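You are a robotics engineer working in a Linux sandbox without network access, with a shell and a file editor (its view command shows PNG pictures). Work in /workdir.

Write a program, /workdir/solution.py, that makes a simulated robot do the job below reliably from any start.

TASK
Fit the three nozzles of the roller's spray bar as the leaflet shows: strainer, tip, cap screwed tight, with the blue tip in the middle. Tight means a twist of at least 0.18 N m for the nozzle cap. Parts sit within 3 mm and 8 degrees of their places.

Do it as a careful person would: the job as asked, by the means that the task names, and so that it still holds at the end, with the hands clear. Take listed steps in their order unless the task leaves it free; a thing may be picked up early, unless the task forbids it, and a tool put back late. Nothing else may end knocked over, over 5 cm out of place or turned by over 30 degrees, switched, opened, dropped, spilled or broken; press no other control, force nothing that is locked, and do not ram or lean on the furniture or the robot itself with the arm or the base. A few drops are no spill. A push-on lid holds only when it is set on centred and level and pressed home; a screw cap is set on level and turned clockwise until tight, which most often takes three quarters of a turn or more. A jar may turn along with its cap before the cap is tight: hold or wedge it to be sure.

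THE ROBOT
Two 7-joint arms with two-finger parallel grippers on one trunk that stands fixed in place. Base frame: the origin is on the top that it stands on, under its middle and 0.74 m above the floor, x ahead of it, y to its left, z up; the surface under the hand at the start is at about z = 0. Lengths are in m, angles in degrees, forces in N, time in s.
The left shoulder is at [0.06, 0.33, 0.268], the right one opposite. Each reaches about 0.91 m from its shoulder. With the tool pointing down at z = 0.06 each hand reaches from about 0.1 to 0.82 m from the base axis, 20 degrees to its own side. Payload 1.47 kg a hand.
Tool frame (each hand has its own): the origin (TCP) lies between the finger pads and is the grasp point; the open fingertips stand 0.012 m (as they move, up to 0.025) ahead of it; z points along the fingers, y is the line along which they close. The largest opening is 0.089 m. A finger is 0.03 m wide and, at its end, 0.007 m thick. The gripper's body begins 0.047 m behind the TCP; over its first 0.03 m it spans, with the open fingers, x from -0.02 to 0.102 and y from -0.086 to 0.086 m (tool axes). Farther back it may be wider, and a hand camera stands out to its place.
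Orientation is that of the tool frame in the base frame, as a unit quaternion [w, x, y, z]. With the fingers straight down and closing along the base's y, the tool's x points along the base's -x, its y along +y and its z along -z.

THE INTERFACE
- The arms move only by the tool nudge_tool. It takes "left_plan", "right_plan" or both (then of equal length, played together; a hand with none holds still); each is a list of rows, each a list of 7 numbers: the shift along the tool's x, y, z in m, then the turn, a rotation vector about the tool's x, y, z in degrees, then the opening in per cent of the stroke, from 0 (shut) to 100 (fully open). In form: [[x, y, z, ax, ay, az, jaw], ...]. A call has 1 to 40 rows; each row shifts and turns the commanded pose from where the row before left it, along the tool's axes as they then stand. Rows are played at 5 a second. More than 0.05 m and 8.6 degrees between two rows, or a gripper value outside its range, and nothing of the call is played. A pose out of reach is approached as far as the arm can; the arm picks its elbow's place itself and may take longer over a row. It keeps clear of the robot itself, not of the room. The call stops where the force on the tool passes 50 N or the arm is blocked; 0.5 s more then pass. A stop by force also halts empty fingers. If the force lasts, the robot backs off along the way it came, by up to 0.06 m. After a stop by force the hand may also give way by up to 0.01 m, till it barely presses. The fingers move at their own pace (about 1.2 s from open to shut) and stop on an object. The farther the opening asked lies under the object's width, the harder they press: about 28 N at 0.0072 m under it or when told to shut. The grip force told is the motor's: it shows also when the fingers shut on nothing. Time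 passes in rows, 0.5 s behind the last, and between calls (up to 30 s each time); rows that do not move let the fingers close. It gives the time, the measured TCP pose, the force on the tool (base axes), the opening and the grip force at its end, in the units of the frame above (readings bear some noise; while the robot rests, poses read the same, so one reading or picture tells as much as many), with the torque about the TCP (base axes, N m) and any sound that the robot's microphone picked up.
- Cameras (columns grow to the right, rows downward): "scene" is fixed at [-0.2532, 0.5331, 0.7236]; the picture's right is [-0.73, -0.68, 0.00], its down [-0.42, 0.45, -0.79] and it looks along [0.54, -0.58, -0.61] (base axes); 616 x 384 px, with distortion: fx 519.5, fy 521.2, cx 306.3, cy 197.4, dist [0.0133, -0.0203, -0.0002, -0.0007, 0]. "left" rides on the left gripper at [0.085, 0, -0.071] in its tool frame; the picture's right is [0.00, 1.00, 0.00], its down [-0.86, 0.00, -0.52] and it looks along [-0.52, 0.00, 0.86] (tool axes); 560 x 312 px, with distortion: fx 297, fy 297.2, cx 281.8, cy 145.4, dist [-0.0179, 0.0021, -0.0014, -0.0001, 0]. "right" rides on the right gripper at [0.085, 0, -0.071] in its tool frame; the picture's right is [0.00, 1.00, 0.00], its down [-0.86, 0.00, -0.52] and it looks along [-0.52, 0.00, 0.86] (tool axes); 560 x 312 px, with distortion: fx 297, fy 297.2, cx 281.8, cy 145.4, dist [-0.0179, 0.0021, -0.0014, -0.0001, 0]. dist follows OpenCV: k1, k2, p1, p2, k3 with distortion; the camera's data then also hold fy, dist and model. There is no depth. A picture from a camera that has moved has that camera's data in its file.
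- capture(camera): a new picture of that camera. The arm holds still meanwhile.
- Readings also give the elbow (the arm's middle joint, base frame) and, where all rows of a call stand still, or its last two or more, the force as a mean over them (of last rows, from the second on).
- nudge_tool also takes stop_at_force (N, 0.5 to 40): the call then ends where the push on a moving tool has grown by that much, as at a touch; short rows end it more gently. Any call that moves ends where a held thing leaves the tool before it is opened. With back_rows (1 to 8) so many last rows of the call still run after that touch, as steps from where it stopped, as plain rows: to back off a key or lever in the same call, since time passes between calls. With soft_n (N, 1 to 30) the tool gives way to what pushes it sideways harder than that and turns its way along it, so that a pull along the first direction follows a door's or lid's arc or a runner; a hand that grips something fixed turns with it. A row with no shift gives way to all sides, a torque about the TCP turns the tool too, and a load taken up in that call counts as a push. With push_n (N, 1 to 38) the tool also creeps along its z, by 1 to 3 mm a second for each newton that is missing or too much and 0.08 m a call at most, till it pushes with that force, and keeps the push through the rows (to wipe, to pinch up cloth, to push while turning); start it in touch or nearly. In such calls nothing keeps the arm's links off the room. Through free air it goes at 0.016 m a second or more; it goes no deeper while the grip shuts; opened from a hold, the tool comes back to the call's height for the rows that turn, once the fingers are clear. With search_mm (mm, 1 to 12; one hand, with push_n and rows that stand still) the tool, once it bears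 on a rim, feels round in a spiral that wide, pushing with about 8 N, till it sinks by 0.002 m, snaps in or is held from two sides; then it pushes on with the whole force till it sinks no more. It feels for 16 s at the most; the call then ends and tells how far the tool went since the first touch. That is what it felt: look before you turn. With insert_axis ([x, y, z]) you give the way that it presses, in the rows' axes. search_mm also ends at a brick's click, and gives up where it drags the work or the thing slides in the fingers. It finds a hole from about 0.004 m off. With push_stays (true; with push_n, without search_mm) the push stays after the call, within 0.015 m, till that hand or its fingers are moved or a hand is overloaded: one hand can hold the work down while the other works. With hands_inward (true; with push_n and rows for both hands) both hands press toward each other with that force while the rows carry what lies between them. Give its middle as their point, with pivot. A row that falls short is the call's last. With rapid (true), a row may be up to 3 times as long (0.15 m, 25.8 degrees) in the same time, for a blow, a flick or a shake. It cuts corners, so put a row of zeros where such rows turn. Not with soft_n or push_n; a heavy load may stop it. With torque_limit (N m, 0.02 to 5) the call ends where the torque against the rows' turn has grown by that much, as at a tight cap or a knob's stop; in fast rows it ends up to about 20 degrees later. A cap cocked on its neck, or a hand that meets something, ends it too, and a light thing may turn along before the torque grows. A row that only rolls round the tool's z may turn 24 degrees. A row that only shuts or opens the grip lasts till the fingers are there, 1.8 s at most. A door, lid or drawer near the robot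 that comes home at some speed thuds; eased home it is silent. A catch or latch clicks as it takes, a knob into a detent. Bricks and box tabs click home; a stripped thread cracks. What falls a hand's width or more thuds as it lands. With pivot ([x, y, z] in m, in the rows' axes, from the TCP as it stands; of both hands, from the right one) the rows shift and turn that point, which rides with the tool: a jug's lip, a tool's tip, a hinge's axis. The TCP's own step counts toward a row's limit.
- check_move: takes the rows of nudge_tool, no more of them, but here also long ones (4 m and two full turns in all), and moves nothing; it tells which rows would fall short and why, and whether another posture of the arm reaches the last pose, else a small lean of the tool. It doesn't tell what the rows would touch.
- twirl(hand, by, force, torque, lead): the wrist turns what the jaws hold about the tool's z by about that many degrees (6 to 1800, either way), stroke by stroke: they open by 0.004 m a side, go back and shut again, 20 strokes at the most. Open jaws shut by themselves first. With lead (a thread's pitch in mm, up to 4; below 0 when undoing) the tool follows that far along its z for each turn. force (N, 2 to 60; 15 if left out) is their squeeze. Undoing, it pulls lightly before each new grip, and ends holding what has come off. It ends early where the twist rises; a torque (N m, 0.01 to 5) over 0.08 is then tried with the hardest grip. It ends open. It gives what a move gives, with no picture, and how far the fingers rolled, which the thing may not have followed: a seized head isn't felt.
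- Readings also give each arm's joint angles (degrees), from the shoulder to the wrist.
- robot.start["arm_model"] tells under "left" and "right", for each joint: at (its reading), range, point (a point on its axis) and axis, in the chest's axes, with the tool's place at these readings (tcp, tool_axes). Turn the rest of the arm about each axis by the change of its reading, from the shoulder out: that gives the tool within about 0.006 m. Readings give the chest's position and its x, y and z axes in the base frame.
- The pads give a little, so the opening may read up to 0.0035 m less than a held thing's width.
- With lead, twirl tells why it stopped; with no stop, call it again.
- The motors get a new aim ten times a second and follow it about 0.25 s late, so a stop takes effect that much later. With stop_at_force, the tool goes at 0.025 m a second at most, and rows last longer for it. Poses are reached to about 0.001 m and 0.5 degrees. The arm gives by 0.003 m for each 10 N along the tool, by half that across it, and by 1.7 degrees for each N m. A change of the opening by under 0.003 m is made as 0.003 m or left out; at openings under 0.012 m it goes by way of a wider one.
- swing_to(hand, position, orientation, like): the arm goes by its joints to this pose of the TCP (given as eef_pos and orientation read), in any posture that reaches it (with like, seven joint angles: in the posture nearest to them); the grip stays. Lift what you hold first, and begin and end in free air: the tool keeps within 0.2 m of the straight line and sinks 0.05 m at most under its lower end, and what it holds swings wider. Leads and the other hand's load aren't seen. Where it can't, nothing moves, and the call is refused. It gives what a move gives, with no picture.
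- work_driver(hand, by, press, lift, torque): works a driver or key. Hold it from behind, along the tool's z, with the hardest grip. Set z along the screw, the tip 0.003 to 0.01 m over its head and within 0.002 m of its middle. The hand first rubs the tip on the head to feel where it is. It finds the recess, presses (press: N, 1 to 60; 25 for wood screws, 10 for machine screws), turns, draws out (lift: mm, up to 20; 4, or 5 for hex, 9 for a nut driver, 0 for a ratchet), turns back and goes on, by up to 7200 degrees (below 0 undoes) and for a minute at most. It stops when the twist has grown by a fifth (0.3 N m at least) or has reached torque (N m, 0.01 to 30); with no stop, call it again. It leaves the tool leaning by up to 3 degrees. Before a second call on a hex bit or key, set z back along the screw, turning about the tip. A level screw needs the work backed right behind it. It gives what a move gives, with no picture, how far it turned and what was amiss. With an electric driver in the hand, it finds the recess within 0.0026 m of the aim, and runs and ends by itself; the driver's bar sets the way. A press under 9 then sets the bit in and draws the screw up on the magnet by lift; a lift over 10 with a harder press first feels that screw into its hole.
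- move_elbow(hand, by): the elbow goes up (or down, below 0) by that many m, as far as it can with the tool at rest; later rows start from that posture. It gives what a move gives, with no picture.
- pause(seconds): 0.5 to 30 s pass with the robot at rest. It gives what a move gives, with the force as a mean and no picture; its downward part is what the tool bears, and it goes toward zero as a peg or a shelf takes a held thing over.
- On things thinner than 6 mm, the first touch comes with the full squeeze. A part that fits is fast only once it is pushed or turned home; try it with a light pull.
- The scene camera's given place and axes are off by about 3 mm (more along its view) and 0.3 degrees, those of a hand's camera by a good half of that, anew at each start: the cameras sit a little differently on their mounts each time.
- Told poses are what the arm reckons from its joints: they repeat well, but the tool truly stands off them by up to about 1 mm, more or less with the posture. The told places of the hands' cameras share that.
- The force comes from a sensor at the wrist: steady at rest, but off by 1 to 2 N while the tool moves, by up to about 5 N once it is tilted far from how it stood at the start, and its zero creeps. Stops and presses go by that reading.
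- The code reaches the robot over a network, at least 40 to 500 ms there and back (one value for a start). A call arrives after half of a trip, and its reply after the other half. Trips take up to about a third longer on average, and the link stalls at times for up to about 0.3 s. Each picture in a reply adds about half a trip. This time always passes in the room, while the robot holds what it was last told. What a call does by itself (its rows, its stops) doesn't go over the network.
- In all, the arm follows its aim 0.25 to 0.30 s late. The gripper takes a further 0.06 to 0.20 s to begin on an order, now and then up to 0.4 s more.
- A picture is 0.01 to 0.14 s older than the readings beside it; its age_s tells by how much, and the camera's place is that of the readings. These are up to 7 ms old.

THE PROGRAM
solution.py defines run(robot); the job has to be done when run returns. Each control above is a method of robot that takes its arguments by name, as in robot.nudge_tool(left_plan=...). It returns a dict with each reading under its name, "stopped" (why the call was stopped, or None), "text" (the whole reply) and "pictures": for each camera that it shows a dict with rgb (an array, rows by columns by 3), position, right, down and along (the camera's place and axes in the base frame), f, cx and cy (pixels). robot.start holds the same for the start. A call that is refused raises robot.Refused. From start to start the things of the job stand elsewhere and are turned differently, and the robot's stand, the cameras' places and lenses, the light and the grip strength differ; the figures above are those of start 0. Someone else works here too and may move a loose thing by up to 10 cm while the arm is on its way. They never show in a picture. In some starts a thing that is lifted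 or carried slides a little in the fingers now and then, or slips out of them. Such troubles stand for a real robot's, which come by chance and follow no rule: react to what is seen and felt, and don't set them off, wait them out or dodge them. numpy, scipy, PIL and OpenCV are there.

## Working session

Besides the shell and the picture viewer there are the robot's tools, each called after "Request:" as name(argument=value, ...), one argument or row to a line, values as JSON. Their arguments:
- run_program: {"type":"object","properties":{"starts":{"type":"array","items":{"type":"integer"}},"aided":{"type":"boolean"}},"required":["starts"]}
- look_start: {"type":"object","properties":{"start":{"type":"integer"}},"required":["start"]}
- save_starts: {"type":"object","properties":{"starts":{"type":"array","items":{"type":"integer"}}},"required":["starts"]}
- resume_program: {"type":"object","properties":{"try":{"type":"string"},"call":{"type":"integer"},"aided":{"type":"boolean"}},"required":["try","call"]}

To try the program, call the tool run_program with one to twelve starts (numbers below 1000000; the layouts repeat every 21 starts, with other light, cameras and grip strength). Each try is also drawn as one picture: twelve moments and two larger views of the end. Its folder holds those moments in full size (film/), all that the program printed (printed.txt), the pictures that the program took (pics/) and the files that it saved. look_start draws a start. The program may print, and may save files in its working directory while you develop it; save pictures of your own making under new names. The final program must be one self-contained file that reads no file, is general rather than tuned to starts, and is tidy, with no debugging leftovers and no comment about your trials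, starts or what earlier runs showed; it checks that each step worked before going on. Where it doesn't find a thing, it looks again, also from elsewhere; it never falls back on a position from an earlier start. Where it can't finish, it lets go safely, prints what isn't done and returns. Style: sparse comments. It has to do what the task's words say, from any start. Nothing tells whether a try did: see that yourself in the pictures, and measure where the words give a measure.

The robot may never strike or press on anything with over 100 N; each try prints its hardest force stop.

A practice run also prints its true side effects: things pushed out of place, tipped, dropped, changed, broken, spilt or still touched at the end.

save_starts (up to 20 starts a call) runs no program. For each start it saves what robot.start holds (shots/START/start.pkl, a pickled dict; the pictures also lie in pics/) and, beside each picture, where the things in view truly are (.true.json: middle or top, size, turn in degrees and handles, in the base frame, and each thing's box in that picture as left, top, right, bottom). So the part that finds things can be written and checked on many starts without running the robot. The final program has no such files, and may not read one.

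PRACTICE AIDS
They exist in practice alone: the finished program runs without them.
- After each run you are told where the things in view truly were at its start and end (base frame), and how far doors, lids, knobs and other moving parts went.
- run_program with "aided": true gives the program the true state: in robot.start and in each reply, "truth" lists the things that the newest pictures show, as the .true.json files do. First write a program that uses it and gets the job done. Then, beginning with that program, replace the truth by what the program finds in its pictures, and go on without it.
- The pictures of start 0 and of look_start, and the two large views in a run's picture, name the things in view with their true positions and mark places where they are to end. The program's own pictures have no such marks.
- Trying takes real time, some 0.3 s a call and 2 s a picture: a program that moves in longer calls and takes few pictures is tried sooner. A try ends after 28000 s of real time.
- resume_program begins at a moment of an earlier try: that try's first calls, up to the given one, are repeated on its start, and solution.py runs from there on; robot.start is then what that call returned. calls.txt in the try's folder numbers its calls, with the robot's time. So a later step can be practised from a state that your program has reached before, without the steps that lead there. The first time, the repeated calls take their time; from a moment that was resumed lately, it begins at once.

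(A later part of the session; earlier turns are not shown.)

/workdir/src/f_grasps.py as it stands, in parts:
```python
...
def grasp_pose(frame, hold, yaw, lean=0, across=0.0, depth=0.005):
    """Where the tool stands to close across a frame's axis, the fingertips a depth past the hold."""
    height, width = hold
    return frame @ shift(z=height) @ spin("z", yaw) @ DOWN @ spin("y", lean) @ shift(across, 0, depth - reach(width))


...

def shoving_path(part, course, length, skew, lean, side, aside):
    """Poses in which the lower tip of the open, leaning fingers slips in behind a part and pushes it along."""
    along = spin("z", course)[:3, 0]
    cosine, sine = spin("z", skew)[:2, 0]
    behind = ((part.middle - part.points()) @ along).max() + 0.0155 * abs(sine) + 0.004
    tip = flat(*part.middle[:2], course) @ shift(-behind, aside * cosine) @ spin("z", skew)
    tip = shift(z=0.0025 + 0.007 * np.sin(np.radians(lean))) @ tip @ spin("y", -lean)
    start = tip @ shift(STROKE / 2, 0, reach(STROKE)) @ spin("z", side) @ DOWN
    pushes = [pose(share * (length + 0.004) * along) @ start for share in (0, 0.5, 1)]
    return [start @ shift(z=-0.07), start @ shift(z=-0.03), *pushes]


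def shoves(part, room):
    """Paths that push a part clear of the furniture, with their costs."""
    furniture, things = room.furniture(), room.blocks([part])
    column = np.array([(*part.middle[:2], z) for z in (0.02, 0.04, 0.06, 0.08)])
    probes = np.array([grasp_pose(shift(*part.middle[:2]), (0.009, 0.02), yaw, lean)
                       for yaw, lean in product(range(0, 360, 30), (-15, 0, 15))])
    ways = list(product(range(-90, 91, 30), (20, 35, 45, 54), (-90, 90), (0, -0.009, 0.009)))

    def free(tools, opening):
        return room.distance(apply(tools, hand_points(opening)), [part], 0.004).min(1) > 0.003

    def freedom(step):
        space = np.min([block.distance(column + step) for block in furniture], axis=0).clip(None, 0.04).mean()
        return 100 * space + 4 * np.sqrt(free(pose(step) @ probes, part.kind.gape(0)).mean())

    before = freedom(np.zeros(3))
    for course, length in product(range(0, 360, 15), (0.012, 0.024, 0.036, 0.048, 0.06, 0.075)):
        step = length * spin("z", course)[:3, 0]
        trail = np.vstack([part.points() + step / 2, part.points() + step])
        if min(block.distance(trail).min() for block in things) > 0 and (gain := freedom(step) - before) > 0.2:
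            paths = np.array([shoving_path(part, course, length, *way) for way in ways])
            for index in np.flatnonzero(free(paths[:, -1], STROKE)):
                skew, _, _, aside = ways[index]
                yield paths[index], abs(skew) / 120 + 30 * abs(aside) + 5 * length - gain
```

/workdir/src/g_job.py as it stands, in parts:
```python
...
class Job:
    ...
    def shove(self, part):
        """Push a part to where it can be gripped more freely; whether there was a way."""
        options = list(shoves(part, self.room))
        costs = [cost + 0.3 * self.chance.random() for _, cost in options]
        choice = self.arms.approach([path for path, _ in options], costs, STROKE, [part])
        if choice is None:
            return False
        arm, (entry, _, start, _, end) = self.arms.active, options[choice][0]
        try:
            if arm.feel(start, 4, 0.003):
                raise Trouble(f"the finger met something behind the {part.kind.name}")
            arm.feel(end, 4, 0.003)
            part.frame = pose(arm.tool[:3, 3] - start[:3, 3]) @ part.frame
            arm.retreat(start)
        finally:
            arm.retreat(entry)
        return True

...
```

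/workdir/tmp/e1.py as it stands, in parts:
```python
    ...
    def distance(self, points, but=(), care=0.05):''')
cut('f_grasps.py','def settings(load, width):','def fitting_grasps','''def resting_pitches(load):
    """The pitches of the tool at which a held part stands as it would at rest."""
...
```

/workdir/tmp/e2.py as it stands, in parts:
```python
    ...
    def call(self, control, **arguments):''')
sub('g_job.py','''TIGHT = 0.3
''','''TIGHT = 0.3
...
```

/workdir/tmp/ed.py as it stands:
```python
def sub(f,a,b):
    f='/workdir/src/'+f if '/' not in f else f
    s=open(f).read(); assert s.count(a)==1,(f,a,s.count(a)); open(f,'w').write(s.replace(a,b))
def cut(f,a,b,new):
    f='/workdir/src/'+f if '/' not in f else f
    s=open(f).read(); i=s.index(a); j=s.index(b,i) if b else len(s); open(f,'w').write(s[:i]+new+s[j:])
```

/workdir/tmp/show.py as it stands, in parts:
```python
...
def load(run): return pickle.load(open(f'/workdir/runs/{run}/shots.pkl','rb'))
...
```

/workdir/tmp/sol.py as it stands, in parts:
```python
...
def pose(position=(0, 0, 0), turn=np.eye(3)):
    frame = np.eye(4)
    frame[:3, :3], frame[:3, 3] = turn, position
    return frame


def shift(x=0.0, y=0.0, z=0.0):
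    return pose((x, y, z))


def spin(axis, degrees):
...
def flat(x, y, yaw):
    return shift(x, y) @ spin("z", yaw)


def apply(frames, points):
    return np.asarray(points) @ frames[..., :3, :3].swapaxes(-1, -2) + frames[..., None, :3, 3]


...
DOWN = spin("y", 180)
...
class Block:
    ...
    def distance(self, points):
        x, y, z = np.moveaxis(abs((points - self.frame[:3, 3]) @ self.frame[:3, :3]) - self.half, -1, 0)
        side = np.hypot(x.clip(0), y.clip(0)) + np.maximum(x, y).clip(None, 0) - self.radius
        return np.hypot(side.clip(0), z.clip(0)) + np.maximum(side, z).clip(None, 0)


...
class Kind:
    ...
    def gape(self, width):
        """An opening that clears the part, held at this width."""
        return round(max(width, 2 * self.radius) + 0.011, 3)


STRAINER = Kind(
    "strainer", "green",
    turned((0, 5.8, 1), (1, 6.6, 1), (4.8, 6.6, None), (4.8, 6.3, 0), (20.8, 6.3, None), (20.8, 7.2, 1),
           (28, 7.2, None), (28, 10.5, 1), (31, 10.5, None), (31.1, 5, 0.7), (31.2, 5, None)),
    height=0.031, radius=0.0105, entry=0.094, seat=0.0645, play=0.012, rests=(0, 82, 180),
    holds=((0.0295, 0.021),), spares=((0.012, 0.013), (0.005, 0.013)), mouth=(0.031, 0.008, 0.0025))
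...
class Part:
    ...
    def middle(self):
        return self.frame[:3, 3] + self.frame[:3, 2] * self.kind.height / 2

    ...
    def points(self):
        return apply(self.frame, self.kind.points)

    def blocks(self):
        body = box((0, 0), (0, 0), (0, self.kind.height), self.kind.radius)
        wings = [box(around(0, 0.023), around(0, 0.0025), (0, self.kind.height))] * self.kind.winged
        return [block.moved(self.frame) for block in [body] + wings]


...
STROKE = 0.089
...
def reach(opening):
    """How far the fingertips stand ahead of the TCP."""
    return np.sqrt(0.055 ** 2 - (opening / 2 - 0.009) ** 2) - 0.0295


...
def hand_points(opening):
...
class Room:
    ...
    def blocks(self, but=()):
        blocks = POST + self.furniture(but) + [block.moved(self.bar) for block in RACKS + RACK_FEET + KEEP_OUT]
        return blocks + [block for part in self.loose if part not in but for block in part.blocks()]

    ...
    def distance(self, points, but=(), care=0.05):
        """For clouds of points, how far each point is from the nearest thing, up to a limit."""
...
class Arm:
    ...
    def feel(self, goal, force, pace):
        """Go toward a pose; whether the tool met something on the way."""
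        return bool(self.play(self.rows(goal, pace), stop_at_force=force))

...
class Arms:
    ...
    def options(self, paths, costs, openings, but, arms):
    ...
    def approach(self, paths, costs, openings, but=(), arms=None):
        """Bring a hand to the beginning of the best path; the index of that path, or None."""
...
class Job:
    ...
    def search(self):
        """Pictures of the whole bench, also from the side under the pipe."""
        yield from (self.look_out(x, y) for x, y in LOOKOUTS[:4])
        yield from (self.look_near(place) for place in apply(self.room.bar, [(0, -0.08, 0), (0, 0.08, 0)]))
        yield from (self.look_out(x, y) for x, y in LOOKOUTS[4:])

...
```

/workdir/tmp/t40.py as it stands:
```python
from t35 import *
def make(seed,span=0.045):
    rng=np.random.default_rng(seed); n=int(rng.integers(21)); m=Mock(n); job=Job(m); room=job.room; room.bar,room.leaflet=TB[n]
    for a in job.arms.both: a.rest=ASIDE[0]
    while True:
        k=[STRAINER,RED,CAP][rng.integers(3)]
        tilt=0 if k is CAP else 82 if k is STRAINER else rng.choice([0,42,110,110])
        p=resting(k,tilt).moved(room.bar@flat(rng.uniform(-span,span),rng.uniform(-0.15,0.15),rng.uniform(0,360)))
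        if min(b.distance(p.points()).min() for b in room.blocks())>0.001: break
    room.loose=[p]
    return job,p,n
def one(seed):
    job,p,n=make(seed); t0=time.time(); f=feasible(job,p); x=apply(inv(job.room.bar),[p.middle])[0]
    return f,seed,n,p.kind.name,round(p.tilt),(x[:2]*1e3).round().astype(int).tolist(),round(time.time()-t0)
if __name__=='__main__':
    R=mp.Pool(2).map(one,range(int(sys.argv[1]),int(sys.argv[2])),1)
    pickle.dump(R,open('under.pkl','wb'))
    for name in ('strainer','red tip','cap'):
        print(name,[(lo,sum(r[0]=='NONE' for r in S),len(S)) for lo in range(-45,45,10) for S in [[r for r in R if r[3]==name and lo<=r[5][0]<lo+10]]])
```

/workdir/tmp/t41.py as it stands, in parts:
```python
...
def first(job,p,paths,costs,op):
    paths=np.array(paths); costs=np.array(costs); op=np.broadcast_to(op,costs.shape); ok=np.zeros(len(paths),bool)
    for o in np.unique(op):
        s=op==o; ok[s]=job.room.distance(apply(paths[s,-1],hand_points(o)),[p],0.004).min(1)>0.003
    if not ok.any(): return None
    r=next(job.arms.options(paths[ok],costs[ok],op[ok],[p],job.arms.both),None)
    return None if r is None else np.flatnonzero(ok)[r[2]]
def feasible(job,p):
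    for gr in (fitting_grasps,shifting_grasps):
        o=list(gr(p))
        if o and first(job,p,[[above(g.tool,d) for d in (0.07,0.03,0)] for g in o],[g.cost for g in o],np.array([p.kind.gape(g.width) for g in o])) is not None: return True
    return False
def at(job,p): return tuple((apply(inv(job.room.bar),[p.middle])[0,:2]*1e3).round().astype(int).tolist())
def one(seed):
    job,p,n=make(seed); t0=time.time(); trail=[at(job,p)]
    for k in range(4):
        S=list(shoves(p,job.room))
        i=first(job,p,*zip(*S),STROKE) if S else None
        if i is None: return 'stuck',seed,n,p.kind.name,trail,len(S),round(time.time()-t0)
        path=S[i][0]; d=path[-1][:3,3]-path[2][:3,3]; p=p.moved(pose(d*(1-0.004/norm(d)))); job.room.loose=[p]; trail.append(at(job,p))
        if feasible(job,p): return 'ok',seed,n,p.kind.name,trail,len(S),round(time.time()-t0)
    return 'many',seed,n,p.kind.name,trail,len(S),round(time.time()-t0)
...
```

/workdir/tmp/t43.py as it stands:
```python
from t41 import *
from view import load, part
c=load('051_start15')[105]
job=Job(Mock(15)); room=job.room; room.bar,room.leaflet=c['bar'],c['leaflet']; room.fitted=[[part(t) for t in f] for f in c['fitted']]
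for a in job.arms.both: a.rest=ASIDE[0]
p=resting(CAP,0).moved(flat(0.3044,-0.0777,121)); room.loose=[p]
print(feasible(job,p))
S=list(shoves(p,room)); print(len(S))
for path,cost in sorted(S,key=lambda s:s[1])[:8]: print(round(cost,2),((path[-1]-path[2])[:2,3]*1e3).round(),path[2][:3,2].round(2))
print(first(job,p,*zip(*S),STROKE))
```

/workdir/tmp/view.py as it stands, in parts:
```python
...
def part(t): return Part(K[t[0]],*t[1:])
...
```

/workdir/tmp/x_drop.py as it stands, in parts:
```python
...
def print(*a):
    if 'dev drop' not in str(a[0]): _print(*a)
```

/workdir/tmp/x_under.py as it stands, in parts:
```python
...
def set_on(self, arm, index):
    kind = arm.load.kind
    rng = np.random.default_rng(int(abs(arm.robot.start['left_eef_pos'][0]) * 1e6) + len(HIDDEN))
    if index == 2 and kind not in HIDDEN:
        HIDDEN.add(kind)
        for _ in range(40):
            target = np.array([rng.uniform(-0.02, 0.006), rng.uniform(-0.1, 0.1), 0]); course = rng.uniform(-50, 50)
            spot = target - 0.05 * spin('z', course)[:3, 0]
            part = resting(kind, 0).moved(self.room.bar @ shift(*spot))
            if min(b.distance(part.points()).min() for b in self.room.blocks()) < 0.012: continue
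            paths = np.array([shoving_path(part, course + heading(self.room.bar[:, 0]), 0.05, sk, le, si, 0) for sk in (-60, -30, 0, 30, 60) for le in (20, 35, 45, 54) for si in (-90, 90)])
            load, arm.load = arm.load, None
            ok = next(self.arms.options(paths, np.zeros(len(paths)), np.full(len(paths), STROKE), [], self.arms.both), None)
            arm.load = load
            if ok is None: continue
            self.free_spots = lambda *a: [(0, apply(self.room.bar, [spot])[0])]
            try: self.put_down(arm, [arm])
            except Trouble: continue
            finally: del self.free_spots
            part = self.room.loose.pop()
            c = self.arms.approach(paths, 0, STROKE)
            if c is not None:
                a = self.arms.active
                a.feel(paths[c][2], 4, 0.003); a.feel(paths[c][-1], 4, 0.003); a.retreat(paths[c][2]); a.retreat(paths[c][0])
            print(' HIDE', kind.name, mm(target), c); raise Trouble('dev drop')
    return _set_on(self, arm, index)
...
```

```bash
cd /workdir/tmp && python - <<'E'
from ed import *
cut('f_grasps.py','def shoving_path(',None,'''def shoving_path(part, opening, course, length, skew, lean, side, aside):
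    """Poses in which the lower tip of the leaning fingers slips in behind a part and pushes it along."""
    along = spin("z", course)[:3, 0]
    cosine, sine = spin("z", skew)[:2, 0]
    behind = ((part.middle - part.points()) @ along).max() + 0.0155 * abs(sine) + 0.008 * cosine * (not opening) + 0.004
    tip = flat(*part.middle[:2], course) @ shift(-behind, aside * cosine) @ spin("z", skew)
    tip = shift(z=0.0025 + 0.007 * np.sin(np.radians(lean))) @ tip @ spin("y", -lean)
    start = tip @ shift(opening / 2, 0, reach(opening)) @ spin("z", side) @ DOWN
    pushes = [pose(share * (length + 0.004) * along) @ start for share in (0, 0.5, 1)]
    return [start @ shift(z=-0.07), start @ shift(z=-0.03), *pushes]


def shoves(part, room):
    """Paths that push a part clear of the furniture, with their costs and openings."""
    furniture, things = room.furniture(), room.blocks([part])
    column = np.array([(*part.middle[:2], z) for z in (0.02, 0.04, 0.06, 0.08)])
    probes = np.array([grasp_pose(shift(*part.middle[:2]), (0.009, 0.02), yaw, lean)
                       for yaw, lean in product(range(0, 360, 30), (-15, 0, 15))])
    ways = list(product(range(-90, 91, 30), (20, 35, 45, 54), (-90, 90), (0, -0.009, 0.009)))

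    def free(tools, opening):
        return room.distance(apply(tools, hand_points(opening)), [part], 0.004).min(1) > 0.003

    def freedom(step):
        space = np.min([block.distance(column + step) for block in furniture], axis=0).clip(None, 0.04).mean()
        return 100 * space + 4 * np.sqrt(free(pose(step) @ probes, part.kind.gape(0)).mean())

    before = freedom(np.zeros(3))
    for course, length in product(range(0, 360, 15), (0.012, 0.024, 0.036, 0.048, 0.06, 0.075)):
        step = length * spin("z", course)[:3, 0]
        trail = np.vstack([part.points() + step / 2, part.points() + step])
        if min(block.distance(trail).min() for block in things) < 0 or (gain := freedom(step) - before) < 0.2:
            continue
        for opening in (0, STROKE):
            paths = np.array([shoving_path(part, opening, course, length, *way) for way in ways])
            for index in np.flatnonzero(free(paths[:, 2], opening) & free(paths[:, -1], opening)):
                skew, _, _, aside = ways[index]
                yield paths[index], abs(skew) / 120 + 30 * abs(aside) + 5 * length - gain, opening
''')
sub('g_job.py','''        options = list(shoves(part, self.room))
        costs = [cost + 0.3 * self.chance.random() for _, cost in options]
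        choice = self.arms.approach([path for path, _ in options], costs, STROKE, [part])
        if choice is None:
            return False
        arm, (entry, _, start, _, end) = self.arms.active, options[choice][0]
''','''        paths, costs, openings = list(zip(*shoves(part, self.room))) or [(), (), ()]
        choice = self.arms.approach(paths, costs + 0.3 * self.chance.random(len(costs)), openings, [part])
        if choice is None:
            return False
        arm, (entry, _, start, _, end) = self.arms.active, paths[choice]
''')
sub('/workdir/tmp/t41.py','first(job,p,*zip(*S),STROKE)','first(job,p,*zip(*S))')
sub('/workdir/tmp/t43.py','first(job,p,*zip(*S),STROKE)','first(job,p,*zip(*S))')
sub('/workdir/tmp/t43.py','for path,cost in','for path,cost,_ in')
sub('/workdir/tmp/t41.py',"trail=[at(job,p)]\n","trail=[at(job,p)]\n    if feasible(job,p): return 'ok',seed\n")
sub('/workdir/tmp/x_under.py','shoving_path(part, course','shoving_path(part, STROKE, course')
E
time python t43.py; (time OMP_NUM_THREADS=1 python t41.py 0 70) > o1.txt 2>&1; cat o1.txt
```

```text
True
148
-1.96 [-20.  76.] [ 0.68  0.18 -0.71]
-1.96 [-20.  76.] [ 0.68  0.18 -0.71]
-1.96 [-20.  76.] [ 0.78  0.21 -0.59]
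-1.96 [-20.  76.] [ 0.78  0.21 -0.59]
-1.69 [-20.  76.] [ 0.68  0.18 -0.71]
-1.69 [-20.  76.] [ 0.68  0.18 -0.71]
-1.69 [-20.  76.] [ 0.68  0.18 -0.71]
-1.69 [-20.  76.] [ 0.68  0.18 -0.71]
53
Still running in the background as job /tmp/bash_jobs.1000/06024365168e (pid 10251).
real	0m39.200s
user	0m38.847s
sys	0m0.461s
```

```bash
cat /workdir/tmp/o1.txt
```

```text
Counter({'ok': 45, 'stuck': 25})
stuck 1 9 red tip [(-32, 135)] 3 16
stuck 4 15 red tip [(-11, 91), (-24, 137)] 0 40
stuck 7 19 red tip [(25, -82)] 0 15
stuck 14 3 cap [(-13, 61), (35, 61)] 0 35
stuck 18 18 red tip [(-20, -125), (-17, -137)] 0 42
stuck 19 12 red tip [(-20, -132), (-17, -144)] 0 32
stuck 20 18 strainer [(-3, -113), (22, -139)] 0 39
stuck 29 19 strainer [(1, 6), (24, 0)] 0 55
stuck 32 18 strainer [(7, -37), (31, -37)] 0 31
stuck 33 18 red tip [(37, -74)] 0 3
stuck 35 2 red tip [(39, 134)] 0 11
stuck 37 3 cap [(15, -129)] 0 15
stuck 40 11 cap [(17, 133), (28, 139)] 0 31
stuck 45 19 red tip [(24, 94)] 0 14
stuck 54 6 strainer [(2, -126), (13, -123), (16, -135)] 0 60
stuck 64 10 cap [(2, -130), (14, -130)] 0 34
stuck 66 19 cap [(17, -128)] 0 14
stuck 70 13 red tip [(-16, 140)] 0 15
stuck 90 13 red tip [(2, -24), (10, -33), (21, -27)] 1 68
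stuck 99 20 red tip [(1, 142)] 1 17
stuck 103 11 strainer [(-25, -95)] 31 21
stuck 108 0 cap [(12, -115), (20, -123), (26, -134)] 0 65
stuck 115 13 cap [(9, 13), (30, 25)] 0 43
stuck 124 18 red tip [(-14, -51), (33, -63)] 0 33
stuck 128 14 red tip [(-6, -29), (18, -29)] 7 56

real	17m57.512s
user	34m10.608s
sys	0m17.475s
```

```bash
cd /workdir/tmp && cat > t45.py <<'E'
import t41
from t41 import *
_s=shoves
t41.shoves=lambda p,r:[s for s in _s(p,r) if s[2]>0]
if __name__=='__main__':
    N=[r[1] for r in pickle.load(open('under.pkl','rb')) if r[0]=='NONE'][:70]
    R=mp.Pool(2).map(t41.one,N,1)
    import collections; print(collections.Counter(r[0] for r in R)); print([r[1] for r in R if r[0]!='ok'])
E
OMP_NUM_THREADS=1 python t45.py > o2.txt 2>&1
```

```text
Still running in the background as job /tmp/bash_jobs.1000/7d51fcfc9d43 (pid 10476).
```

```bash
cat /workdir/tmp/o2.txt
```

```text
Counter({'ok': 44, 'stuck': 26})
[1, 2, 4, 7, 14, 18, 19, 20, 29, 32, 33, 35, 37, 40, 45, 54, 64, 66, 70, 90, 99, 103, 108, 115, 124, 128]
```

```bash
cd /workdir/tmp && python - <<'E'
from ed import *
cut('f_grasps.py','def shoving_path(',None,'''def shoving_path(part, course, length, skew, lean, side, aside):
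    """Poses in which the lower tip of the open, leaning fingers slips in behind a part and pushes it along."""
    along = spin("z", course)[:3, 0]
    cosine, sine = spin("z", skew)[:2, 0]
    behind = ((part.middle - part.points()) @ along).max() + 0.0155 * abs(sine) + 0.004
    tip = flat(*part.middle[:2], course) @ shift(-behind, aside * cosine) @ spin("z", skew)
    tip = shift(z=0.0025 + 0.007 * np.sin(np.radians(lean))) @ tip @ spin("y", -lean)
    start = tip @ shift(STROKE / 2, 0, reach(STROKE)) @ spin("z", side) @ DOWN
    pushes = [pose(share * (length + 0.004) * along) @ start for share in (0, 0.5, 1)]
    return [start @ shift(z=-0.07), start @ shift(z=-0.03), *pushes]


def shoves(part, room):
    """Paths that push a part to where a hand has more room, with their costs."""
    furniture, things = room.furniture(), room.blocks([part])
    column = np.array([(*part.middle[:2], z) for z in (0.02, 0.04, 0.06, 0.08)])
    probes = np.array([grasp_pose(shift(*part.middle[:2]), (0.009, 0.02), yaw, lean)
                       for yaw, lean in product(range(0, 360, 30), (-15, 0, 15))])
    ways = list(product(range(-90, 91, 30), (20, 35, 45, 54), (-90, 90), (0, -0.009, 0.009)))

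    def free(tools, opening):
        return room.distance(apply(tools, hand_points(opening)), [part], 0.004).min(1) > 0.003

    def freedom(step):
        space = np.min([block.distance(column + step) for block in furniture], axis=0).clip(None, 0.04).mean()
        return 100 * space + 4 * np.sqrt(free(pose(step) @ probes, part.kind.gape(0)).mean())

    before = freedom(np.zeros(3))
    for course, length in product(range(0, 360, 15), (0.012, 0.024, 0.036, 0.048, 0.06, 0.075)):
        step = length * spin("z", course)[:3, 0]
        trail = np.vstack([part.points() + step / 2, part.points() + step])
        if min(block.distance(trail).min() for block in things) > 0 and (gain := freedom(step) - before) > 0.2:
            paths = np.array([shoving_path(part, course, length, *way) for way in ways])
            for index in np.flatnonzero(free(paths[:, -1], STROKE)):
                skew, _, _, aside = ways[index]
                yield paths[index], abs(skew) / 120 + 30 * abs(aside) + 5 * length - gain
''')
sub('g_job.py','''        paths, costs, openings = list(zip(*shoves(part, self.room))) or [(), (), ()]
        choice = self.arms.approach(paths, costs + 0.3 * self.chance.random(len(costs)), openings, [part])
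        if choice is None:
            return False
        arm, (entry, _, start, _, end) = self.arms.active, paths[choice]
''','''        options = list(shoves(part, self.room))
        costs = [cost + 0.3 * self.chance.random() for _, cost in options]
        choice = self.arms.approach([path for path, _ in options], costs, STROKE, [part])
        if choice is None:
            return False
        arm, (entry, _, start, _, end) = self.arms.active, options[choice][0]
''')
sub('/workdir/tmp/t41.py','first(job,p,*zip(*S))','first(job,p,*zip(*S),STROKE)')
sub('/workdir/tmp/x_under.py','shoving_path(part, STROKE, course','shoving_path(part, course')
sub('/workdir/tmp/x_under.py','rng.uniform(-0.02, 0.006)','rng.uniform(-0.008, 0.015)')
sub('/workdir/tmp/x_under.py',"            part = self.room.loose.pop()\n","            self.room.loose.pop()\n")
sub('/workdir/tmp/x_under.py',"a.feel(paths[c][-1], 4, 0.003);","a.feel(paths[c][-1], 4, 0.003 if kind is not STRAINER else 0.005);")
E
./build.sh tmp/x_under.py
```

```text
1727 solution.py
```

Request:
run_program(
  starts=[1,4,11,17,20],
  aided=true,
)

```text
start 1: the program ran to its end; ended at 2446 s after 843 calls; force stops 1, the hardest at 50 N; side effects: none; picture: runs/052_start1/film.png
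truly, at the start (base frame, m): nozzle strainer middle [0.175, 0.009, 0.016], turned 90.0 degrees; red spray tip middle [0.588, -0.273, 0.011], turned 123.0 degrees; nozzle strainer middle [0.061, 0.136, 0.016], turned 164.0 degrees; blue spray tip middle [0.449, -0.399, 0.01], turned 112.0 degrees; nozzle strainer middle [0.331, -0.31, 0.016], turned -161.0 degrees; red spray tip middle [0.448, -0.527, 0.011], turned 134.0 degrees; nozzle cap middle [0.364, -0.233, 0.009], turned 89.0 degrees; nozzle cap middle [0.256, -0.224, 0.009], turned -159.0 degrees; nozzle cap middle [0.11, -0.235, 0.009], turned 166.0 degrees; spray bar leaflet middle [0.583, 0.001, 0.133], turned -65.0 degrees
truly, at the end (base frame, m): red spray tip middle [0.456, -0.201, 0.1], turned 122.0 degrees; blue spray tip middle [0.375, -0.12, 0.1], turned -79.0 degrees; red spray tip middle [0.294, -0.039, 0.1], turned 38.0 degrees; nozzle cap middle [0.375, -0.12, 0.096], turned 75.0 degrees; nozzle cap middle [0.456, -0.201, 0.096], turned -115.0 degrees; nozzle cap middle [0.293, -0.039, 0.096], turned 11.0 degrees
Setback: the strainer slid in the fingers. @37
Setback: the left hand did not get to its place: it fell short. @98
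Setback: the cap was not gripped as meant. @120
Not done: the cap of nozzle 1 is not tight; the cap of nozzle 2 is not tight; the cap of nozzle 3 is not tight. @132

start 4: the program ran to its end; ended at 3403 s after 1042 calls; force stops 0; side effects: none; picture: runs/052_start4/film.png
truly, at the start (base frame, m): nozzle strainer middle [0.124, 0.158, 0.016], turned 27.0 degrees; red spray tip middle [0.153, -0.176, 0.011], turned 11.0 degrees; nozzle strainer middle [0.18, 0.094, 0.016], turned 144.0 degrees; blue spray tip middle [0.101, -0.152, 0.011], turned 103.0 degrees; nozzle strainer middle [0.301, 0.234, 0.016], turned -144.0 degrees; red spray tip middle [0.154, -0.38, 0.011], turned 166.0 degrees; nozzle cap middle [0.099, -0.063, 0.009], turned 79.0 degrees; nozzle cap middle [0.223, 0.019, 0.009], turned -40.0 degrees; nozzle cap middle [0.286, -0.105, 0.009], turned -104.0 degrees; spray bar leaflet middle [0.573, 0.049, 0.133], turned -76.0 degrees; hose clips box middle [0.665, 0.42, 0.045], turned -84.0 degrees
truly, at the end (base frame, m): blue spray tip middle [0.33, -0.05, 0.1], turned 150.0 degrees; nozzle strainer middle [0.305, -0.027, 0.016], turned -130.0 degrees; red spray tip middle [0.154, -0.38, 0.011], turned 166.0 degrees; nozzle cap middle [0.099, -0.063, 0.009], turned 79.0 degrees; nozzle cap middle [0.33, -0.165, 0.096], turned 43.0 degrees; nozzle cap middle [0.33, -0.05, 0.096], turned -151.0 degrees
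Setback: the cap was not gripped as meant. @37
Setback: the cap was not gripped as meant. @40
Not done: the cap of nozzle 1 is not tight; the cap of nozzle 2 is not tight; nozzle 3 lacks its strainer, red tip, cap. @196

start 11: the program ran to its end; ended at 3037 s after 905 calls; force stops 0; side effects: none; picture: runs/052_start11/film.png
truly, at the start (base frame, m): nozzle strainer middle [0.336, 0.446, 0.016], turned -84.0 degrees; nozzle strainer middle [0.648, 0.449, 0.016], turned 145.0 degrees; blue spray tip middle [0.307, 0.271, 0.011], turned 83.0 degrees; nozzle strainer middle [0.34, 0.309, 0.016], turned 24.0 degrees; red spray tip middle [0.091, 0.122, 0.011], turned -79.0 degrees; nozzle cap middle [0.276, 0.015, 0.009], turned -141.0 degrees; nozzle cap middle [0.361, 0.523, 0.009], turned -80.0 degrees; nozzle cap middle [0.399, 0.278, 0.009], turned 78.0 degrees; spray bar leaflet middle [0.665, 0.053, 0.133], turned -134.0 degrees
truly, at the end (base frame, m): red spray tip middle [0.364, 0.109, 0.1], turned -164.0 degrees; nozzle strainer middle [0.38, 0.15, 0.016], turned 134.0 degrees; blue spray tip middle [0.446, 0.191, 0.1], turned 69.0 degrees; red spray tip middle [0.091, 0.122, 0.011], turned -79.0 degrees; nozzle cap middle [0.445, 0.191, 0.096], turned -76.0 degrees; nozzle cap middle [0.361, 0.523, 0.009], turned -80.0 degrees; nozzle cap middle [0.364, 0.11, 0.096], turned 76.0 degrees
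Not done: the cap of nozzle 1 is not tight; the cap of nozzle 2 is not tight; nozzle 3 lacks its strainer, red tip, cap. @136

start 17: the program ran to its end; ended at 2990 s after 918 calls; force stops 0; side effects: none; picture: runs/052_start17/film.png
truly, at the start (base frame, m): nozzle strainer middle [0.101, 0.062, 0.016], turned 13.0 degrees; red spray tip middle [0.062, -0.221, 0.011], turned -164.0 degrees; nozzle strainer middle [0.188, -0.217, 0.016], turned 113.0 degrees; blue spray tip middle [0.14, -0.22, 0.011], turned 107.0 degrees; nozzle strainer middle [0.339, 0.115, 0.016], turned 105.0 degrees; red spray tip middle [0.327, -0.442, 0.011], turned -117.0 degrees; nozzle cap middle [0.284, 0.276, 0.009], turned -58.0 degrees; nozzle cap middle [0.226, -0.083, 0.009], turned 118.0 degrees; nozzle cap middle [0.1, -0.16, 0.009], turned 102.0 degrees; spray bar leaflet middle [0.514, -0.133, 0.133], turned -97.0 degrees; hose clips box middle [0.615, 0.32, 0.045], turned -84.0 degrees
truly, at the end (base frame, m): red spray tip middle [0.28, -0.265, 0.1], turned -26.0 degrees; blue spray tip middle [0.279, -0.15, 0.1], turned 138.0 degrees; nozzle strainer middle [0.26, -0.221, 0.016], turned 73.0 degrees; red spray tip middle [0.327, -0.442, 0.011], turned -117.0 degrees; nozzle cap middle [0.284, 0.276, 0.009], turned -58.0 degrees; nozzle cap middle [0.28, -0.265, 0.096], turned 90.0 degrees; nozzle cap middle [0.28, -0.15, 0.096], turned 120.0 degrees
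Setback: the red tip slid in the fingers. @65
Setback: the cap was not gripped as meant. @119
Not done: the cap of nozzle 1 is not tight; the cap of nozzle 2 is not tight; nozzle 3 lacks its strainer, red tip, cap. @156

start 20: the program ran to its end; ended at 895 s after 423 calls; force stops 0; side effects: none; picture: runs/052_start20/film.png
truly, at the start (base frame, m): nozzle strainer middle [0.573, 0.423, 0.016], turned -143.0 degrees; red spray tip middle [0.162, -0.01, 0.011], turned 28.0 degrees; nozzle strainer middle [0.326, 0.14, 0.016], turned -3.0 degrees; blue spray tip middle [0.347, 0.042, 0.011], turned 87.0 degrees; nozzle strainer middle [0.598, 0.207, 0.016], turned -68.0 degrees; red spray tip middle [0.204, -0.091, 0.011], turned -60.0 degrees; nozzle cap middle [0.285, 0.184, 0.009], turned -71.0 degrees; nozzle cap middle [0.32, 0.251, 0.009], turned 174.0 degrees; nozzle cap middle [0.041, 0.102, 0.009], turned 152.0 degrees; spray bar leaflet middle [0.57, -0.019, 0.133], turned -134.0 degrees
truly, at the end (base frame, m): red spray tip middle [0.294, 0.039, 0.1], turned 29.0 degrees; blue spray tip middle [0.375, 0.121, 0.1], turned 77.0 degrees; red spray tip middle [0.456, 0.202, 0.1], turned -40.0 degrees; nozzle cap middle [0.375, 0.12, 0.096], turned -94.0 degrees; nozzle cap middle [0.293, 0.039, 0.096], turned 116.0 degrees; nozzle cap middle [0.456, 0.202, 0.096], turned 120.0 degrees
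Not done: the cap of nozzle 1 is not tight; the cap of nozzle 2 is not tight; the cap of nozzle 3 is not tight. @72
```

```bash
cd /workdir/tmp && for s in 1 4 17; do echo == $s; python story.py 052_start$s | awk '{ if ($2=="SHOVE" && NF==2) printf " S%s", $1; else printf "\n%s", $0 }'; done; echo; grep -n -i -B12 -A6 'force on\|50 N\|passed' ../runs/052_start1/log.txt | cut -c1-230 | head -60
```

```text
== 1


@17 L strainer fit [175, 9] t0/0 e1 sc0.82 w20.8 set
@21 L strainer fit [331, -310] t0/0 e1 sc0.84 w20.8 set
@25 R strainer fit [61, 135] t0/0 e1 sc0.82 w20.8 put  HIDE strainer [ -2.7 -53.1   0. ] 21 S@29
@32 R strainer shift [392, -164] t0/0 e1 sc0.85 w20.8 put
@35 R strainer fit [381, -451] t0/0 e1 sc0.84 w20.8 set !strainer slid in fingers. put INSP
@41 R strainer fit [382, -450] t0/0 e1 sc0.84 w20.4 set
@45 R red tip fit [588, -273] t0/0 e1 sc0.88 w12.7 set
@50 R blue tip fit [449, -399] t42/42 e1 sc0.95 w12.7 set
@54 R red tip fit [447, -527] t0/0 e1 sc0.95 w12.7 put  HIDE red tip [-6.4 53.1  0. ] 21 S@61 S@63 S@65 S@67 S@69 S@71 S@73 S@75 S@77
@81 R red tip shift  w13.3 put
@84 R red tip fit [393, -441] t0/0 e1 sc0.94 w12.7 set
@88 L cap fit [255, -224] t0/0 e1 sc0.92 w32.8 set
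@92 L cap fit [364, -233] t0/0 e1 sc0.92 w32.8 set
@97 L cap shift [110, -235] t0/0 e0 sc0.91 w? !left hand did not get to its place: it fell 
@100 L cap shift [109, -235] t0/0 e2 sc0.85 w32.8 put
@103 L cap fit [367, -212] t0/0 e1 sc0.90 w32.8 put put  HIDE cap [-1.8 84.8  0. ] 7 S@108 S@110 S@112 S@114 S@116
@119 R cap shift [308, -90] t0/0 e1 sc0.90 w39.3 !cap was not gripped as meant. S@121 S@123
@126 L cap shift [308, -91] t0/0 e1 sc0.91 w38.7 put
@129 L cap fit [256, -156] t0/0 e0 sc0.91 w32.8 set !Not done: cap of nozzle 1 is not tight; cap == 4


@19 R strainer fit [179, 94] t0/0 e1 sc0.82 w20.8 set
@23 R strainer fit [124, 158] t0/0 e1 sc0.85 w20.8 set
@27 R strainer fit [300, 234] t0/0 e1 sc0.81 w20.8 put put  HIDE strainer [-7.7 13.2  0. ] 31 S@35
@36 L cap shift [286, -104] t0/0 e1 sc0.91 w39.1 !cap was not gripped as meant. S@38
@39 L cap shift [288, -101] t0/0 e1 sc0.92 w38.9 !cap was not gripped as meant. S@41
@42 L cap shift [288, -99] t0/0 e1 sc0.92 w32.9 put S@45
@46 L cap shift [222, 19] t0/0 e1 sc0.89 w32.9 put S@49
@50 L cap shift [260, 31] t0/0 e1 sc0.92 w32.9 put S@53
@54 L cap shift [259, 30] t0/0 e0 sc0.92 w32.9 put S@57
@58 L cap shift [260, 30] t0/0 e1 sc0.92 w32.9 put S@61
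@62 L cap shift [260, 29] t0/0 e1 sc0.92 w32.9 put S@65
@66 L cap shift [259, 31] t0/0 e1 sc0.91 w32.9 put S@69
@70 L cap shift [260, 30] t0/0 e1 sc0.92 w32.9 put S@73
@74 L cap shift [260, 30] t0/0 e1 sc0.91 w32.9 put S@77
@78 L cap shift [260, 30] t0/0 e1 sc0.92 w32.9 put S@81
@82 L cap shift [260, 30] t0/0 e1 sc0.92 w32.9 put
@85 L red tip fit [154, -175] t0/0 e1 sc0.94 w12.7 set
@89 L blue tip fit [101, -152] t0/0 e1 sc0.95 w12.7 set S@93
@94 L cap shift [259, 31] t0/0 e1 sc0.92 w32.9 put S@97
@98 L cap shift [260, 30] t0/0 e1 sc0.91 w32.9 put S@101
@102 L cap shift [259, 30] t0/0 e1 sc0.90 w32.9 put S@105
@106 L cap shift [260, 30] t0/0 e1 sc0.91 w32.9 put S@109
@110 L cap shift [259, 30] t0/0 e1 sc0.92 w32.9 put S@113
@114 L cap shift [259, 30] t0/0 e0 sc0.90 w32.9 put S@117
@118 L cap shift [259, 30] t0/0 e1 sc0.90 w32.9 put S@121
@122 L cap shift [260, 30] t0/0 e1 sc0.90 w32.9 put S@125
@126 L cap shift [260, 31] t0/0 e1 sc0.91 w32.9 put S@129
@130 L cap shift [259, 30] t0/0 e1 sc0.92 w32.9 put S@133
@134 L cap shift [260, 30] t0/0 e0 sc0.91 w32.9 put S@137
@138 L cap shift [261, 30] t0/0 e1 sc0.91 w32.9 put S@141
@142 L cap shift [260, 31] t0/0 e1 sc0.91 w32.9 put S@145
@146 L cap shift [260, 30] t0/0 e1 sc0.91 w32.9 put S@149
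@150 L cap shift [259, 30] t0/0 e1 sc0.90 w32.9 put S@153
@154 L cap shift [259, 30] t0/0 e1 sc0.90 w32.9 put
@157 L cap fit [261, 30] t0/0 e1 sc0.90 w32.9 set
@161 L cap fit [241, -110] t0/0 e1 sc0.91 w32.9 set S@165 S@167 S@169 S@171 S@173 S@175 S@177 S@179 S@181 S@183 S@185 S@187 S@189 S@191 S@193
@195 SHOVE !Not done: cap of nozzle 1 is not tight; cap == 17


@17 L strainer fit [188, -218] t0/0 e1 sc0.78 w20.8 set
@21 L strainer fit [101, 62] t0/0 e1 sc0.81 w20.8 set
@25 L strainer fit [339, 114] t0/0 e1 sc0.77 w20.8 put  HIDE strainer [  2.2 -71.    0. ] 18 S@29 S@31 S@33 S@35 S@37 S@39 S@41 S@43 S@45 S@47 S@49 S@51 S@53 S@55 S@57
@60 L red tip shift [62, -222] t0/0 e1 sc0.88 w12.8 put
@63 L red tip fit [191, -149] t0/0 e1 sc0.91 w12.8 set !red tip slid in fingers. put INSP
@69 L red tip fit [192, -149] t0/0 e1 sc0.92 w12.8 set
@74 L blue tip shift [140, -220] t0/0 e1 sc0.96 w12.8 put
@77 L blue tip fit [191, -170] t0/0 e1 sc0.96 w12.8 set S@81 S@84 S@86 S@88 S@90 S@92 S@94 S@96 S@98 S@100 S@102 S@104 S@106 S@108 S@110 S@112
@114 L cap fit [227, -83] t0/0 e1 sc0.91 w32.8 set
@118 L cap fit [100, -160] t0/0 e1 sc0.91 w25.2 !cap was not gripped as meant.
@121 L cap fit [176, -204] t0/0 e0 sc0.91 w32.8 set S@125 S@127 S@129 S@131 S@133 S@135 S@137 S@139 S@141 S@143 S@145 S@147 S@149 S@151 S@153
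@155 SHOVE !Not done: cap of nozzle 1 is not tight; cap 
137- > take right strainer 
138-   c124 270.1 r nudge 24 5 [ 61.2 135.2  50.5] yaw -164.9 q [  86   16    4  129   -2   35 -104] w 31.6 F [-0.3 -0.3  0.5] Mz 0.01  
139-   c125 272.4 r nudge 1 [ 61.3 135.1  50.3] yaw -164.9 q [  86   16    4  129   -2   35 -104] w 20.8 F [-0.5 -0.2  0.4] Mz 0.01  
140-   c126 274.3 r nudge 5 [ 61.5 135.2 119.8] yaw -164.9 q [  84    8    6  127   -1   46 -104] w 20.8 F [-0.3 -0.1  0.5] Mz 0.0  
141- > put_down right 
142-   pic 26 load_has_slid call 128
143-     refit strainer [ 61.2 135.3  84.5] tilt 0 yaw 0 sc 0.88 | err(tool) [ 0.  -0.7  0.5] tilt 0 yaw 163.0 moved [0.1 0.  0. ] 0.0
144-     refit strainer [ 61.1 135.3  84.5] tilt 2 yaw 0 sc 0.89 | err(tool) [ 0.1 -0.7  0.5] tilt 0 yaw 163.0 moved [0.1 0.  0. ] 2.0
145-   c129 279.0 r swing  [ 60.9 135.6 259.8] yaw -164.9 q [  82   -2    8  114    0   68 -105] w 20.8 F [-0.3  0.1  0.5] Mz 0.0  
146-   c130 281.5 r swing  [ 360.4 -169.   155.1] yaw 59.9 q [ 28 -20   0 149   0  50 -32] w 20.8 F [-0.3  0.   0.3] Mz 0.01  
147-   c131 283.0 r swing  [ 360.5 -169.4   95.2] yaw 59.9 q [ 28 -11   0 154   0  38 -32] w 20.4 F [-0.2 -0.3  0.5] Mz 0.01  
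148-   c132 285.8 r nudge 9 3 [ 361.  -168.9   68.3] yaw 59.9 q [ 28  -7   0 155   0  32 -32] w 20.4 F [-0.3 -0.1  0.2] Mz 0.02  
149:   c133 292.1 r nudge 33 2 [ 360.7 -168.5   48.7] yaw 59.9 q [ 28  -3   0 155   0  27 -32] w 20.4 F [-0.6  0.   0.7] Mz 0.01 stopped in row 27 (right hand): the force on the tool changed by as much as was asked; the commanded 
150-   c134 293.5 r nudge 1 [ 360.7 -168.5   48.6] yaw 59.9 q [ 28  -3   0 155   0  27 -32] w 31.6 F [-0.7 -0.1  0.4] Mz 0.01  
151-   c135 295.4 r nudge 5 [ 360.1 -168.6  120.6] yaw 59.9 q [ 28 -15   1 152   0  43 -32] w 31.6 F [-0.5  0.   0.6] Mz 0.0  
152-   c136 297.8 r swing  [ 534.3 -614.1  627. ] yaw -3.8 q [-31 -14   0  93   0  44 -16] w 31.6 F [-0.1 -0.6  0.2] Mz 0.07  
153-   c137 300.1 r swing  [  59.7 -583.7 1073.7] yaw 89.3 q [-87 -12  -1  34  -3  46   1] w 31.6 F [ 0.3  0.2 -0.1] Mz -0.03  
154-   c138 304.2 l swing  [205.8 512.6 865.1] yaw 118.7 q [-33 -39  -6  70  -4  74  51] w 88.8 F [-0.4  0.4  0.2] Mz -0.11  
155-   c139 306.1 l swing  [254.  453.3 730.4] yaw 44.2 q [-21 -31  -3  64  -5 108  14] w 88.8 F [0.1 0.7 0.8] Mz -0.09  
156-   c140 308.4 l swing  [381.6 119.5 589.2] yaw -1.3 q [ 33 -25   2  90  -4  88  30] w 88.8 F [-0.2  0.2  0.1] Mz -0.03  
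157-   c141 309.8 l swing  [398.4 168.  445.8] yaw -0.5 q [ 30 -14  -4  96   0 100  26] w 88.8 F [0.2 0.7 0.1] Mz 0.0  
158-   c142 312.0 l swing  [ 320.2 -176.4   97.8] yaw -79.3 q [ 76  30   1 106 -57  58  35] w 88.8 F [-0.2  0.6  0.5] Mz -0.09  
159-   c143 317.8 l nudge 24 4 [ 369.1 -166.8   48.4] yaw -79.4 q [ 72  36  -2 105 -62  51  38] w 88.8 F [0.  0.3 0.2] Mz -0.07  
160:   c144 320.8 l nudge 11 4 [ 408.9 -160.8   48. ] yaw -79.5 q [ 69  37  -3 103 -63  48  35] w 88.8 F [-0.9  0.6  0.6] Mz -0.11 stopped in row 10 (left hand): the force on the tool changed by as much as was asked; the commanded
161-   c145 322.4 l nudge 3 [ 368.3 -166.7   47.4] yaw -79.5 q [ 72  36  -1 105 -62  52  38] w 88.8 F [-0.1  0.3  0.6] Mz -0.07  
162-   c146 324.3 l nudge 5 [ 320.5 -175.7   97.5] yaw -79.5 q [ 75  30   2 107 -57  58  36] w 88.8 F [-0.4  0.1  0.4] Mz -0.04  
163- HIDE strainer [ -2.7 -53.1   0. ] 21
164- > find strainer
165-   c147 327.6 l swing  [ 466.4 -189.3  307.7] yaw -89.8 q [ 42  16   3  96  37  45 -66] w 88.8 F [-0.1  0.8  0.1] Mz 0.01  
166-   pic 27 look_from call 149
--
213-   c180 436.3 r swing  [ 358.4 -196.6  105.4] yaw 45.0 q [  25  -25    4  170  108   12 -120] w 32.0 F [-0.2 -0.4  0.9] Mz 0.01  
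214- > take right strainer 
215-   c181 442.0 r nudge 24 5 [ 375.4 -180.4   41.1] yaw 45.0 q [  14   -3   10  161  138   22 -157] w 32.0 F [ 0.  -0.1  1. ] Mz 0.01  
216-   c182 444.1 r nudge 1 [ 375.  -180.4   40.3] yaw 45.0 q [  14   -2   10  161  138   22 -157] w 20.8 F [-0.4 -0.3  1.2] Mz -0.01  
217-   c183 446.0 r nudge 5 4 [ 369.7 -186.8   43.2] yaw 45.0 q [  14   -4    9  162  136   21 -155] w 20.8 F [0.  0.  0.6] Mz 0.0  
218-   c184 447.9 r nudge 5 [ 352.2 -204.4  105.2] yaw 44.8 q [  26  -28    2  172  105   12 -118] w 20.8 F [-0.4 -0.3  0.8] Mz -0.01  
219- > put_down right 
220-   pic 33 load_has_slid call 186
221-     refit strainer [ 369.  -187.5   80.1] tilt 0 yaw 0 sc 0.89 | err(tool) [-0.8  0.3  0.4] tilt 1 yaw 22.0 moved [ 0.9 -0.  -0. ] 0.0
222-     refit strainer [ 369.2 -187.3   80.4] tilt 1 yaw 0 sc 0.88 | err(tool) [-0.4  0.3  0.4] tilt 1 yaw 22.0 moved [ 0.4 -0.   0. ] 1.3
223-   c187 452.7 r swing  [ 360.7 -463.9   85.4] yaw 30.4 q [ -39  -13   -2  163   72   39 -132] w 20.8 F [-0.1 -0.4  0.6] Mz 0.03  
224-   c188 455.4 r nudge 9 3 [ 361.1 -463.3   58.9] yaw 29.8 q [ -37   -6   -2  162   79   38 -140] w 20.8 F [ 0.2 -0.1  0.6] Mz 0.02  
225:   c189 461.7 r nudge 33 2 [ 361.3 -463.6   40.1] yaw 29.8 q [ -37   -1   -2  161   84   37 -147] w 20.8 F [-0.2 -0.1  1.1] Mz -0.01 stopped in row 27 (right hand): the force on the tool changed by as much as was asked; the co
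226-   c190 463.3 r nudge 1 [ 361.4 -463.5   40. ] yaw 29.8 q [ -37   -1   -2  160   84   37 -147] w 31.6 F [-0.2 -0.2  0.9] Mz 0.0  
227-   c191 466.1 r nudge 5 [ 341.  -477.8  107.4] yaw 29.9 q [ -42  -19   -5  164   61   44 -127] w 31.6 F [ 0.1 -0.3  0.8] Mz 0.01  
228- > find strainer
229-   c192 467.6 r swing  [ 342.1 -492.6  148.8] yaw 45.1 q [ -54  -17    0  153   46   60 -128] w 31.6 F [-0.2 -0.4  1.1] Mz 0.01  
230-   c193 470.0 r nudge 1 [ 342.  -492.9  148.7] yaw 45.0 q [ -54  -17    0  153   46   60 -128] w 88.8 F [-0.3 -0.3  0.8] Mz 0.0  
231-   pic 34 look_from call 195
--
248-   c205 496.1 r swing  [293.1 -39.6 182.4] yaw 149.9 q [ 51 -16   1 141   0  55 -99] w 20.4 F [-0.1 -0.2  0.6] Mz 0.01  
249-   pic 36 load_has_slid call 207
250-     refit strainer [295.6 -40.7 147.7] tilt 0 yaw 90 sc 0.74 | err(tool) [-3.1 -0.1  4.3] tilt 1 yaw 92.0 moved [-2.8  0.4  0. ] 0.0
251-     refit strainer [295.4 -40.5 147.7] tilt 4 yaw 90 sc 0.77 | err(tool) [-2.8 -0.1  4.3] tilt 1 yaw 92.0 moved [0.3 0.  0. ] 4.0
252-Setback: the strainer slid in the fingers.
253- > put_down right 
254-   pic 37 load_has_slid call 209
255-     refit strainer [295.7 -40.7 147.7] tilt 0 yaw 90 sc 0.74 | err(tool) [-3.1 -0.1  4.3] tilt 1 yaw 92.0 moved [-0.  0. -0.] 0.0
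256-     refit strainer [295.5 -40.5 147.7] tilt 4 yaw 90 sc 0.76 | err(tool) [-2.9 -0.1  4.3] tilt 1 yaw 92.0 moved [0.3 0.  0. ] 4.0
```

```bash
cd /workdir/tmp && grep -n 'stopped' ../runs/052_start1/log.txt | grep -v 'changed by as much' | cut -c1-260; python - <<'E'
import re
L=open('/workdir/runs/052_start1/log.txt').read().split('\n')
for i,l in enumerate(L):
    m=re.search(r' F \[(.*?)\]',l)
    if m and max(abs(float(x)) for x in m.group(1).split())>8: print(i,l[:200])
E
grep -n -i 'force' ../runs/052_start1/calls.txt | grep -v 'as much' | cut -c1-200 | head -5
```

```text
78:   c79 168.2 l nudge 2 6 3 [ 456.5 -202.   117.1] yaw -44.9 q [53 46  1 69  0 66  8] w 20.8 F [ 0.2 -0.1  0.7] Mz -0.01 stopped in row 2 (left hand): it sank and bears again, or is held from two sides; the commanded pose is now th 
109:   c100 218.1 l nudge 2 6 3 [ 373.3 -120.1  116.7] yaw -90.3 q [ 54  21   2 110  -2  48 -34] w 20.8 F [ 0.1 -0.9  0.8] Mz 0.0 stopped in row 2 (left hand): it sank and bears again, or is held from two sides; the commanded pose is now th 
308:   c246 590.7 r nudge 2 6 3 [293.8 -40.4 116.8] yaw 150.3 q [  50   -9    1  147    1   41 -100] w 20.4 F [-0.3  0.8  1.5] Mz 0.0 stopped in row 2 (right hand): it sank and bears again, or is held from two sides; the commanded pose is now t 
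335:   c267 637.1 r nudge 2 6 3 [ 454.3 -201.4  125.1] yaw 104.8 q [ 11  -2   7 138   0  43 -87] w 12.7 F [0.8 0.1 0.3] Mz 0.01 stopped in row 2 (right hand): it sank and bears again, or is held from two sides; the commanded pose is now t 
367:   c292 693.6 r nudge 2 6 3 [ 372.3 -122.   125.1] yaw 44.6 q [ 33  -9   1 145  -1  43 -10] w 12.7 F [ 0.2 -0.3  1. ] Mz 0.01 stopped in row 2 (right hand): it sank and bears again, or is held from two sides; the commanded pose is now t 
635:   c487 1413.7 r nudge 1 [ 305.4 -101.9   30.9] yaw 44.7 q [ 48  -2  -3 168   8  -1  -8] w 13.3 F [-1.7 -0.8  5.1] Mz 0.01 stopped in row 1 (right hand): the force on the tool passed its limit at 50 N (the readings are from after the 
673:   c516 1486.3 r nudge 2 6 3 [292.  -40.3 124.7] yaw 90.6 q [ 49 -10   2 147   0  43 -39] w 12.7 F [ 0.1 -0.2  1.3] Mz 0.01 stopped in row 2 (right hand): it sank and bears again, or is held from two sides; the commanded pose is now t 
708:   c544 1550.0 l nudge 2 6 3 [ 455.4 -201.8  115.7] yaw -120.5 q [ 53  45   0  71   0  64 -67] w 32.8 F [0.3 1.4 1.9] Mz 0.0 stopped in row 2 (left hand): it sank and bears again, or is held from two sides; the commanded pose is now th 
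1098:   c834 2427.6 l nudge 2 6 3 [293.5 -39.  116.3] yaw -165.3 q [  58    3    0  133   -1   44 -107] w 32.8 F [-0.1  0.9  2.2] Mz 0.02 stopped in row 2 (left hand): it sank and bears again, or is held from two sides; the commanded pose is now th 
738    c568 1610.8 l nudge 2 6 3 [ 375.  -120.   114.8] yaw -120.4 q [ 51  22   4 108  -2  50 -64] w 32.8 F [-2.4  3.7 11. ] Mz 0.0  
```

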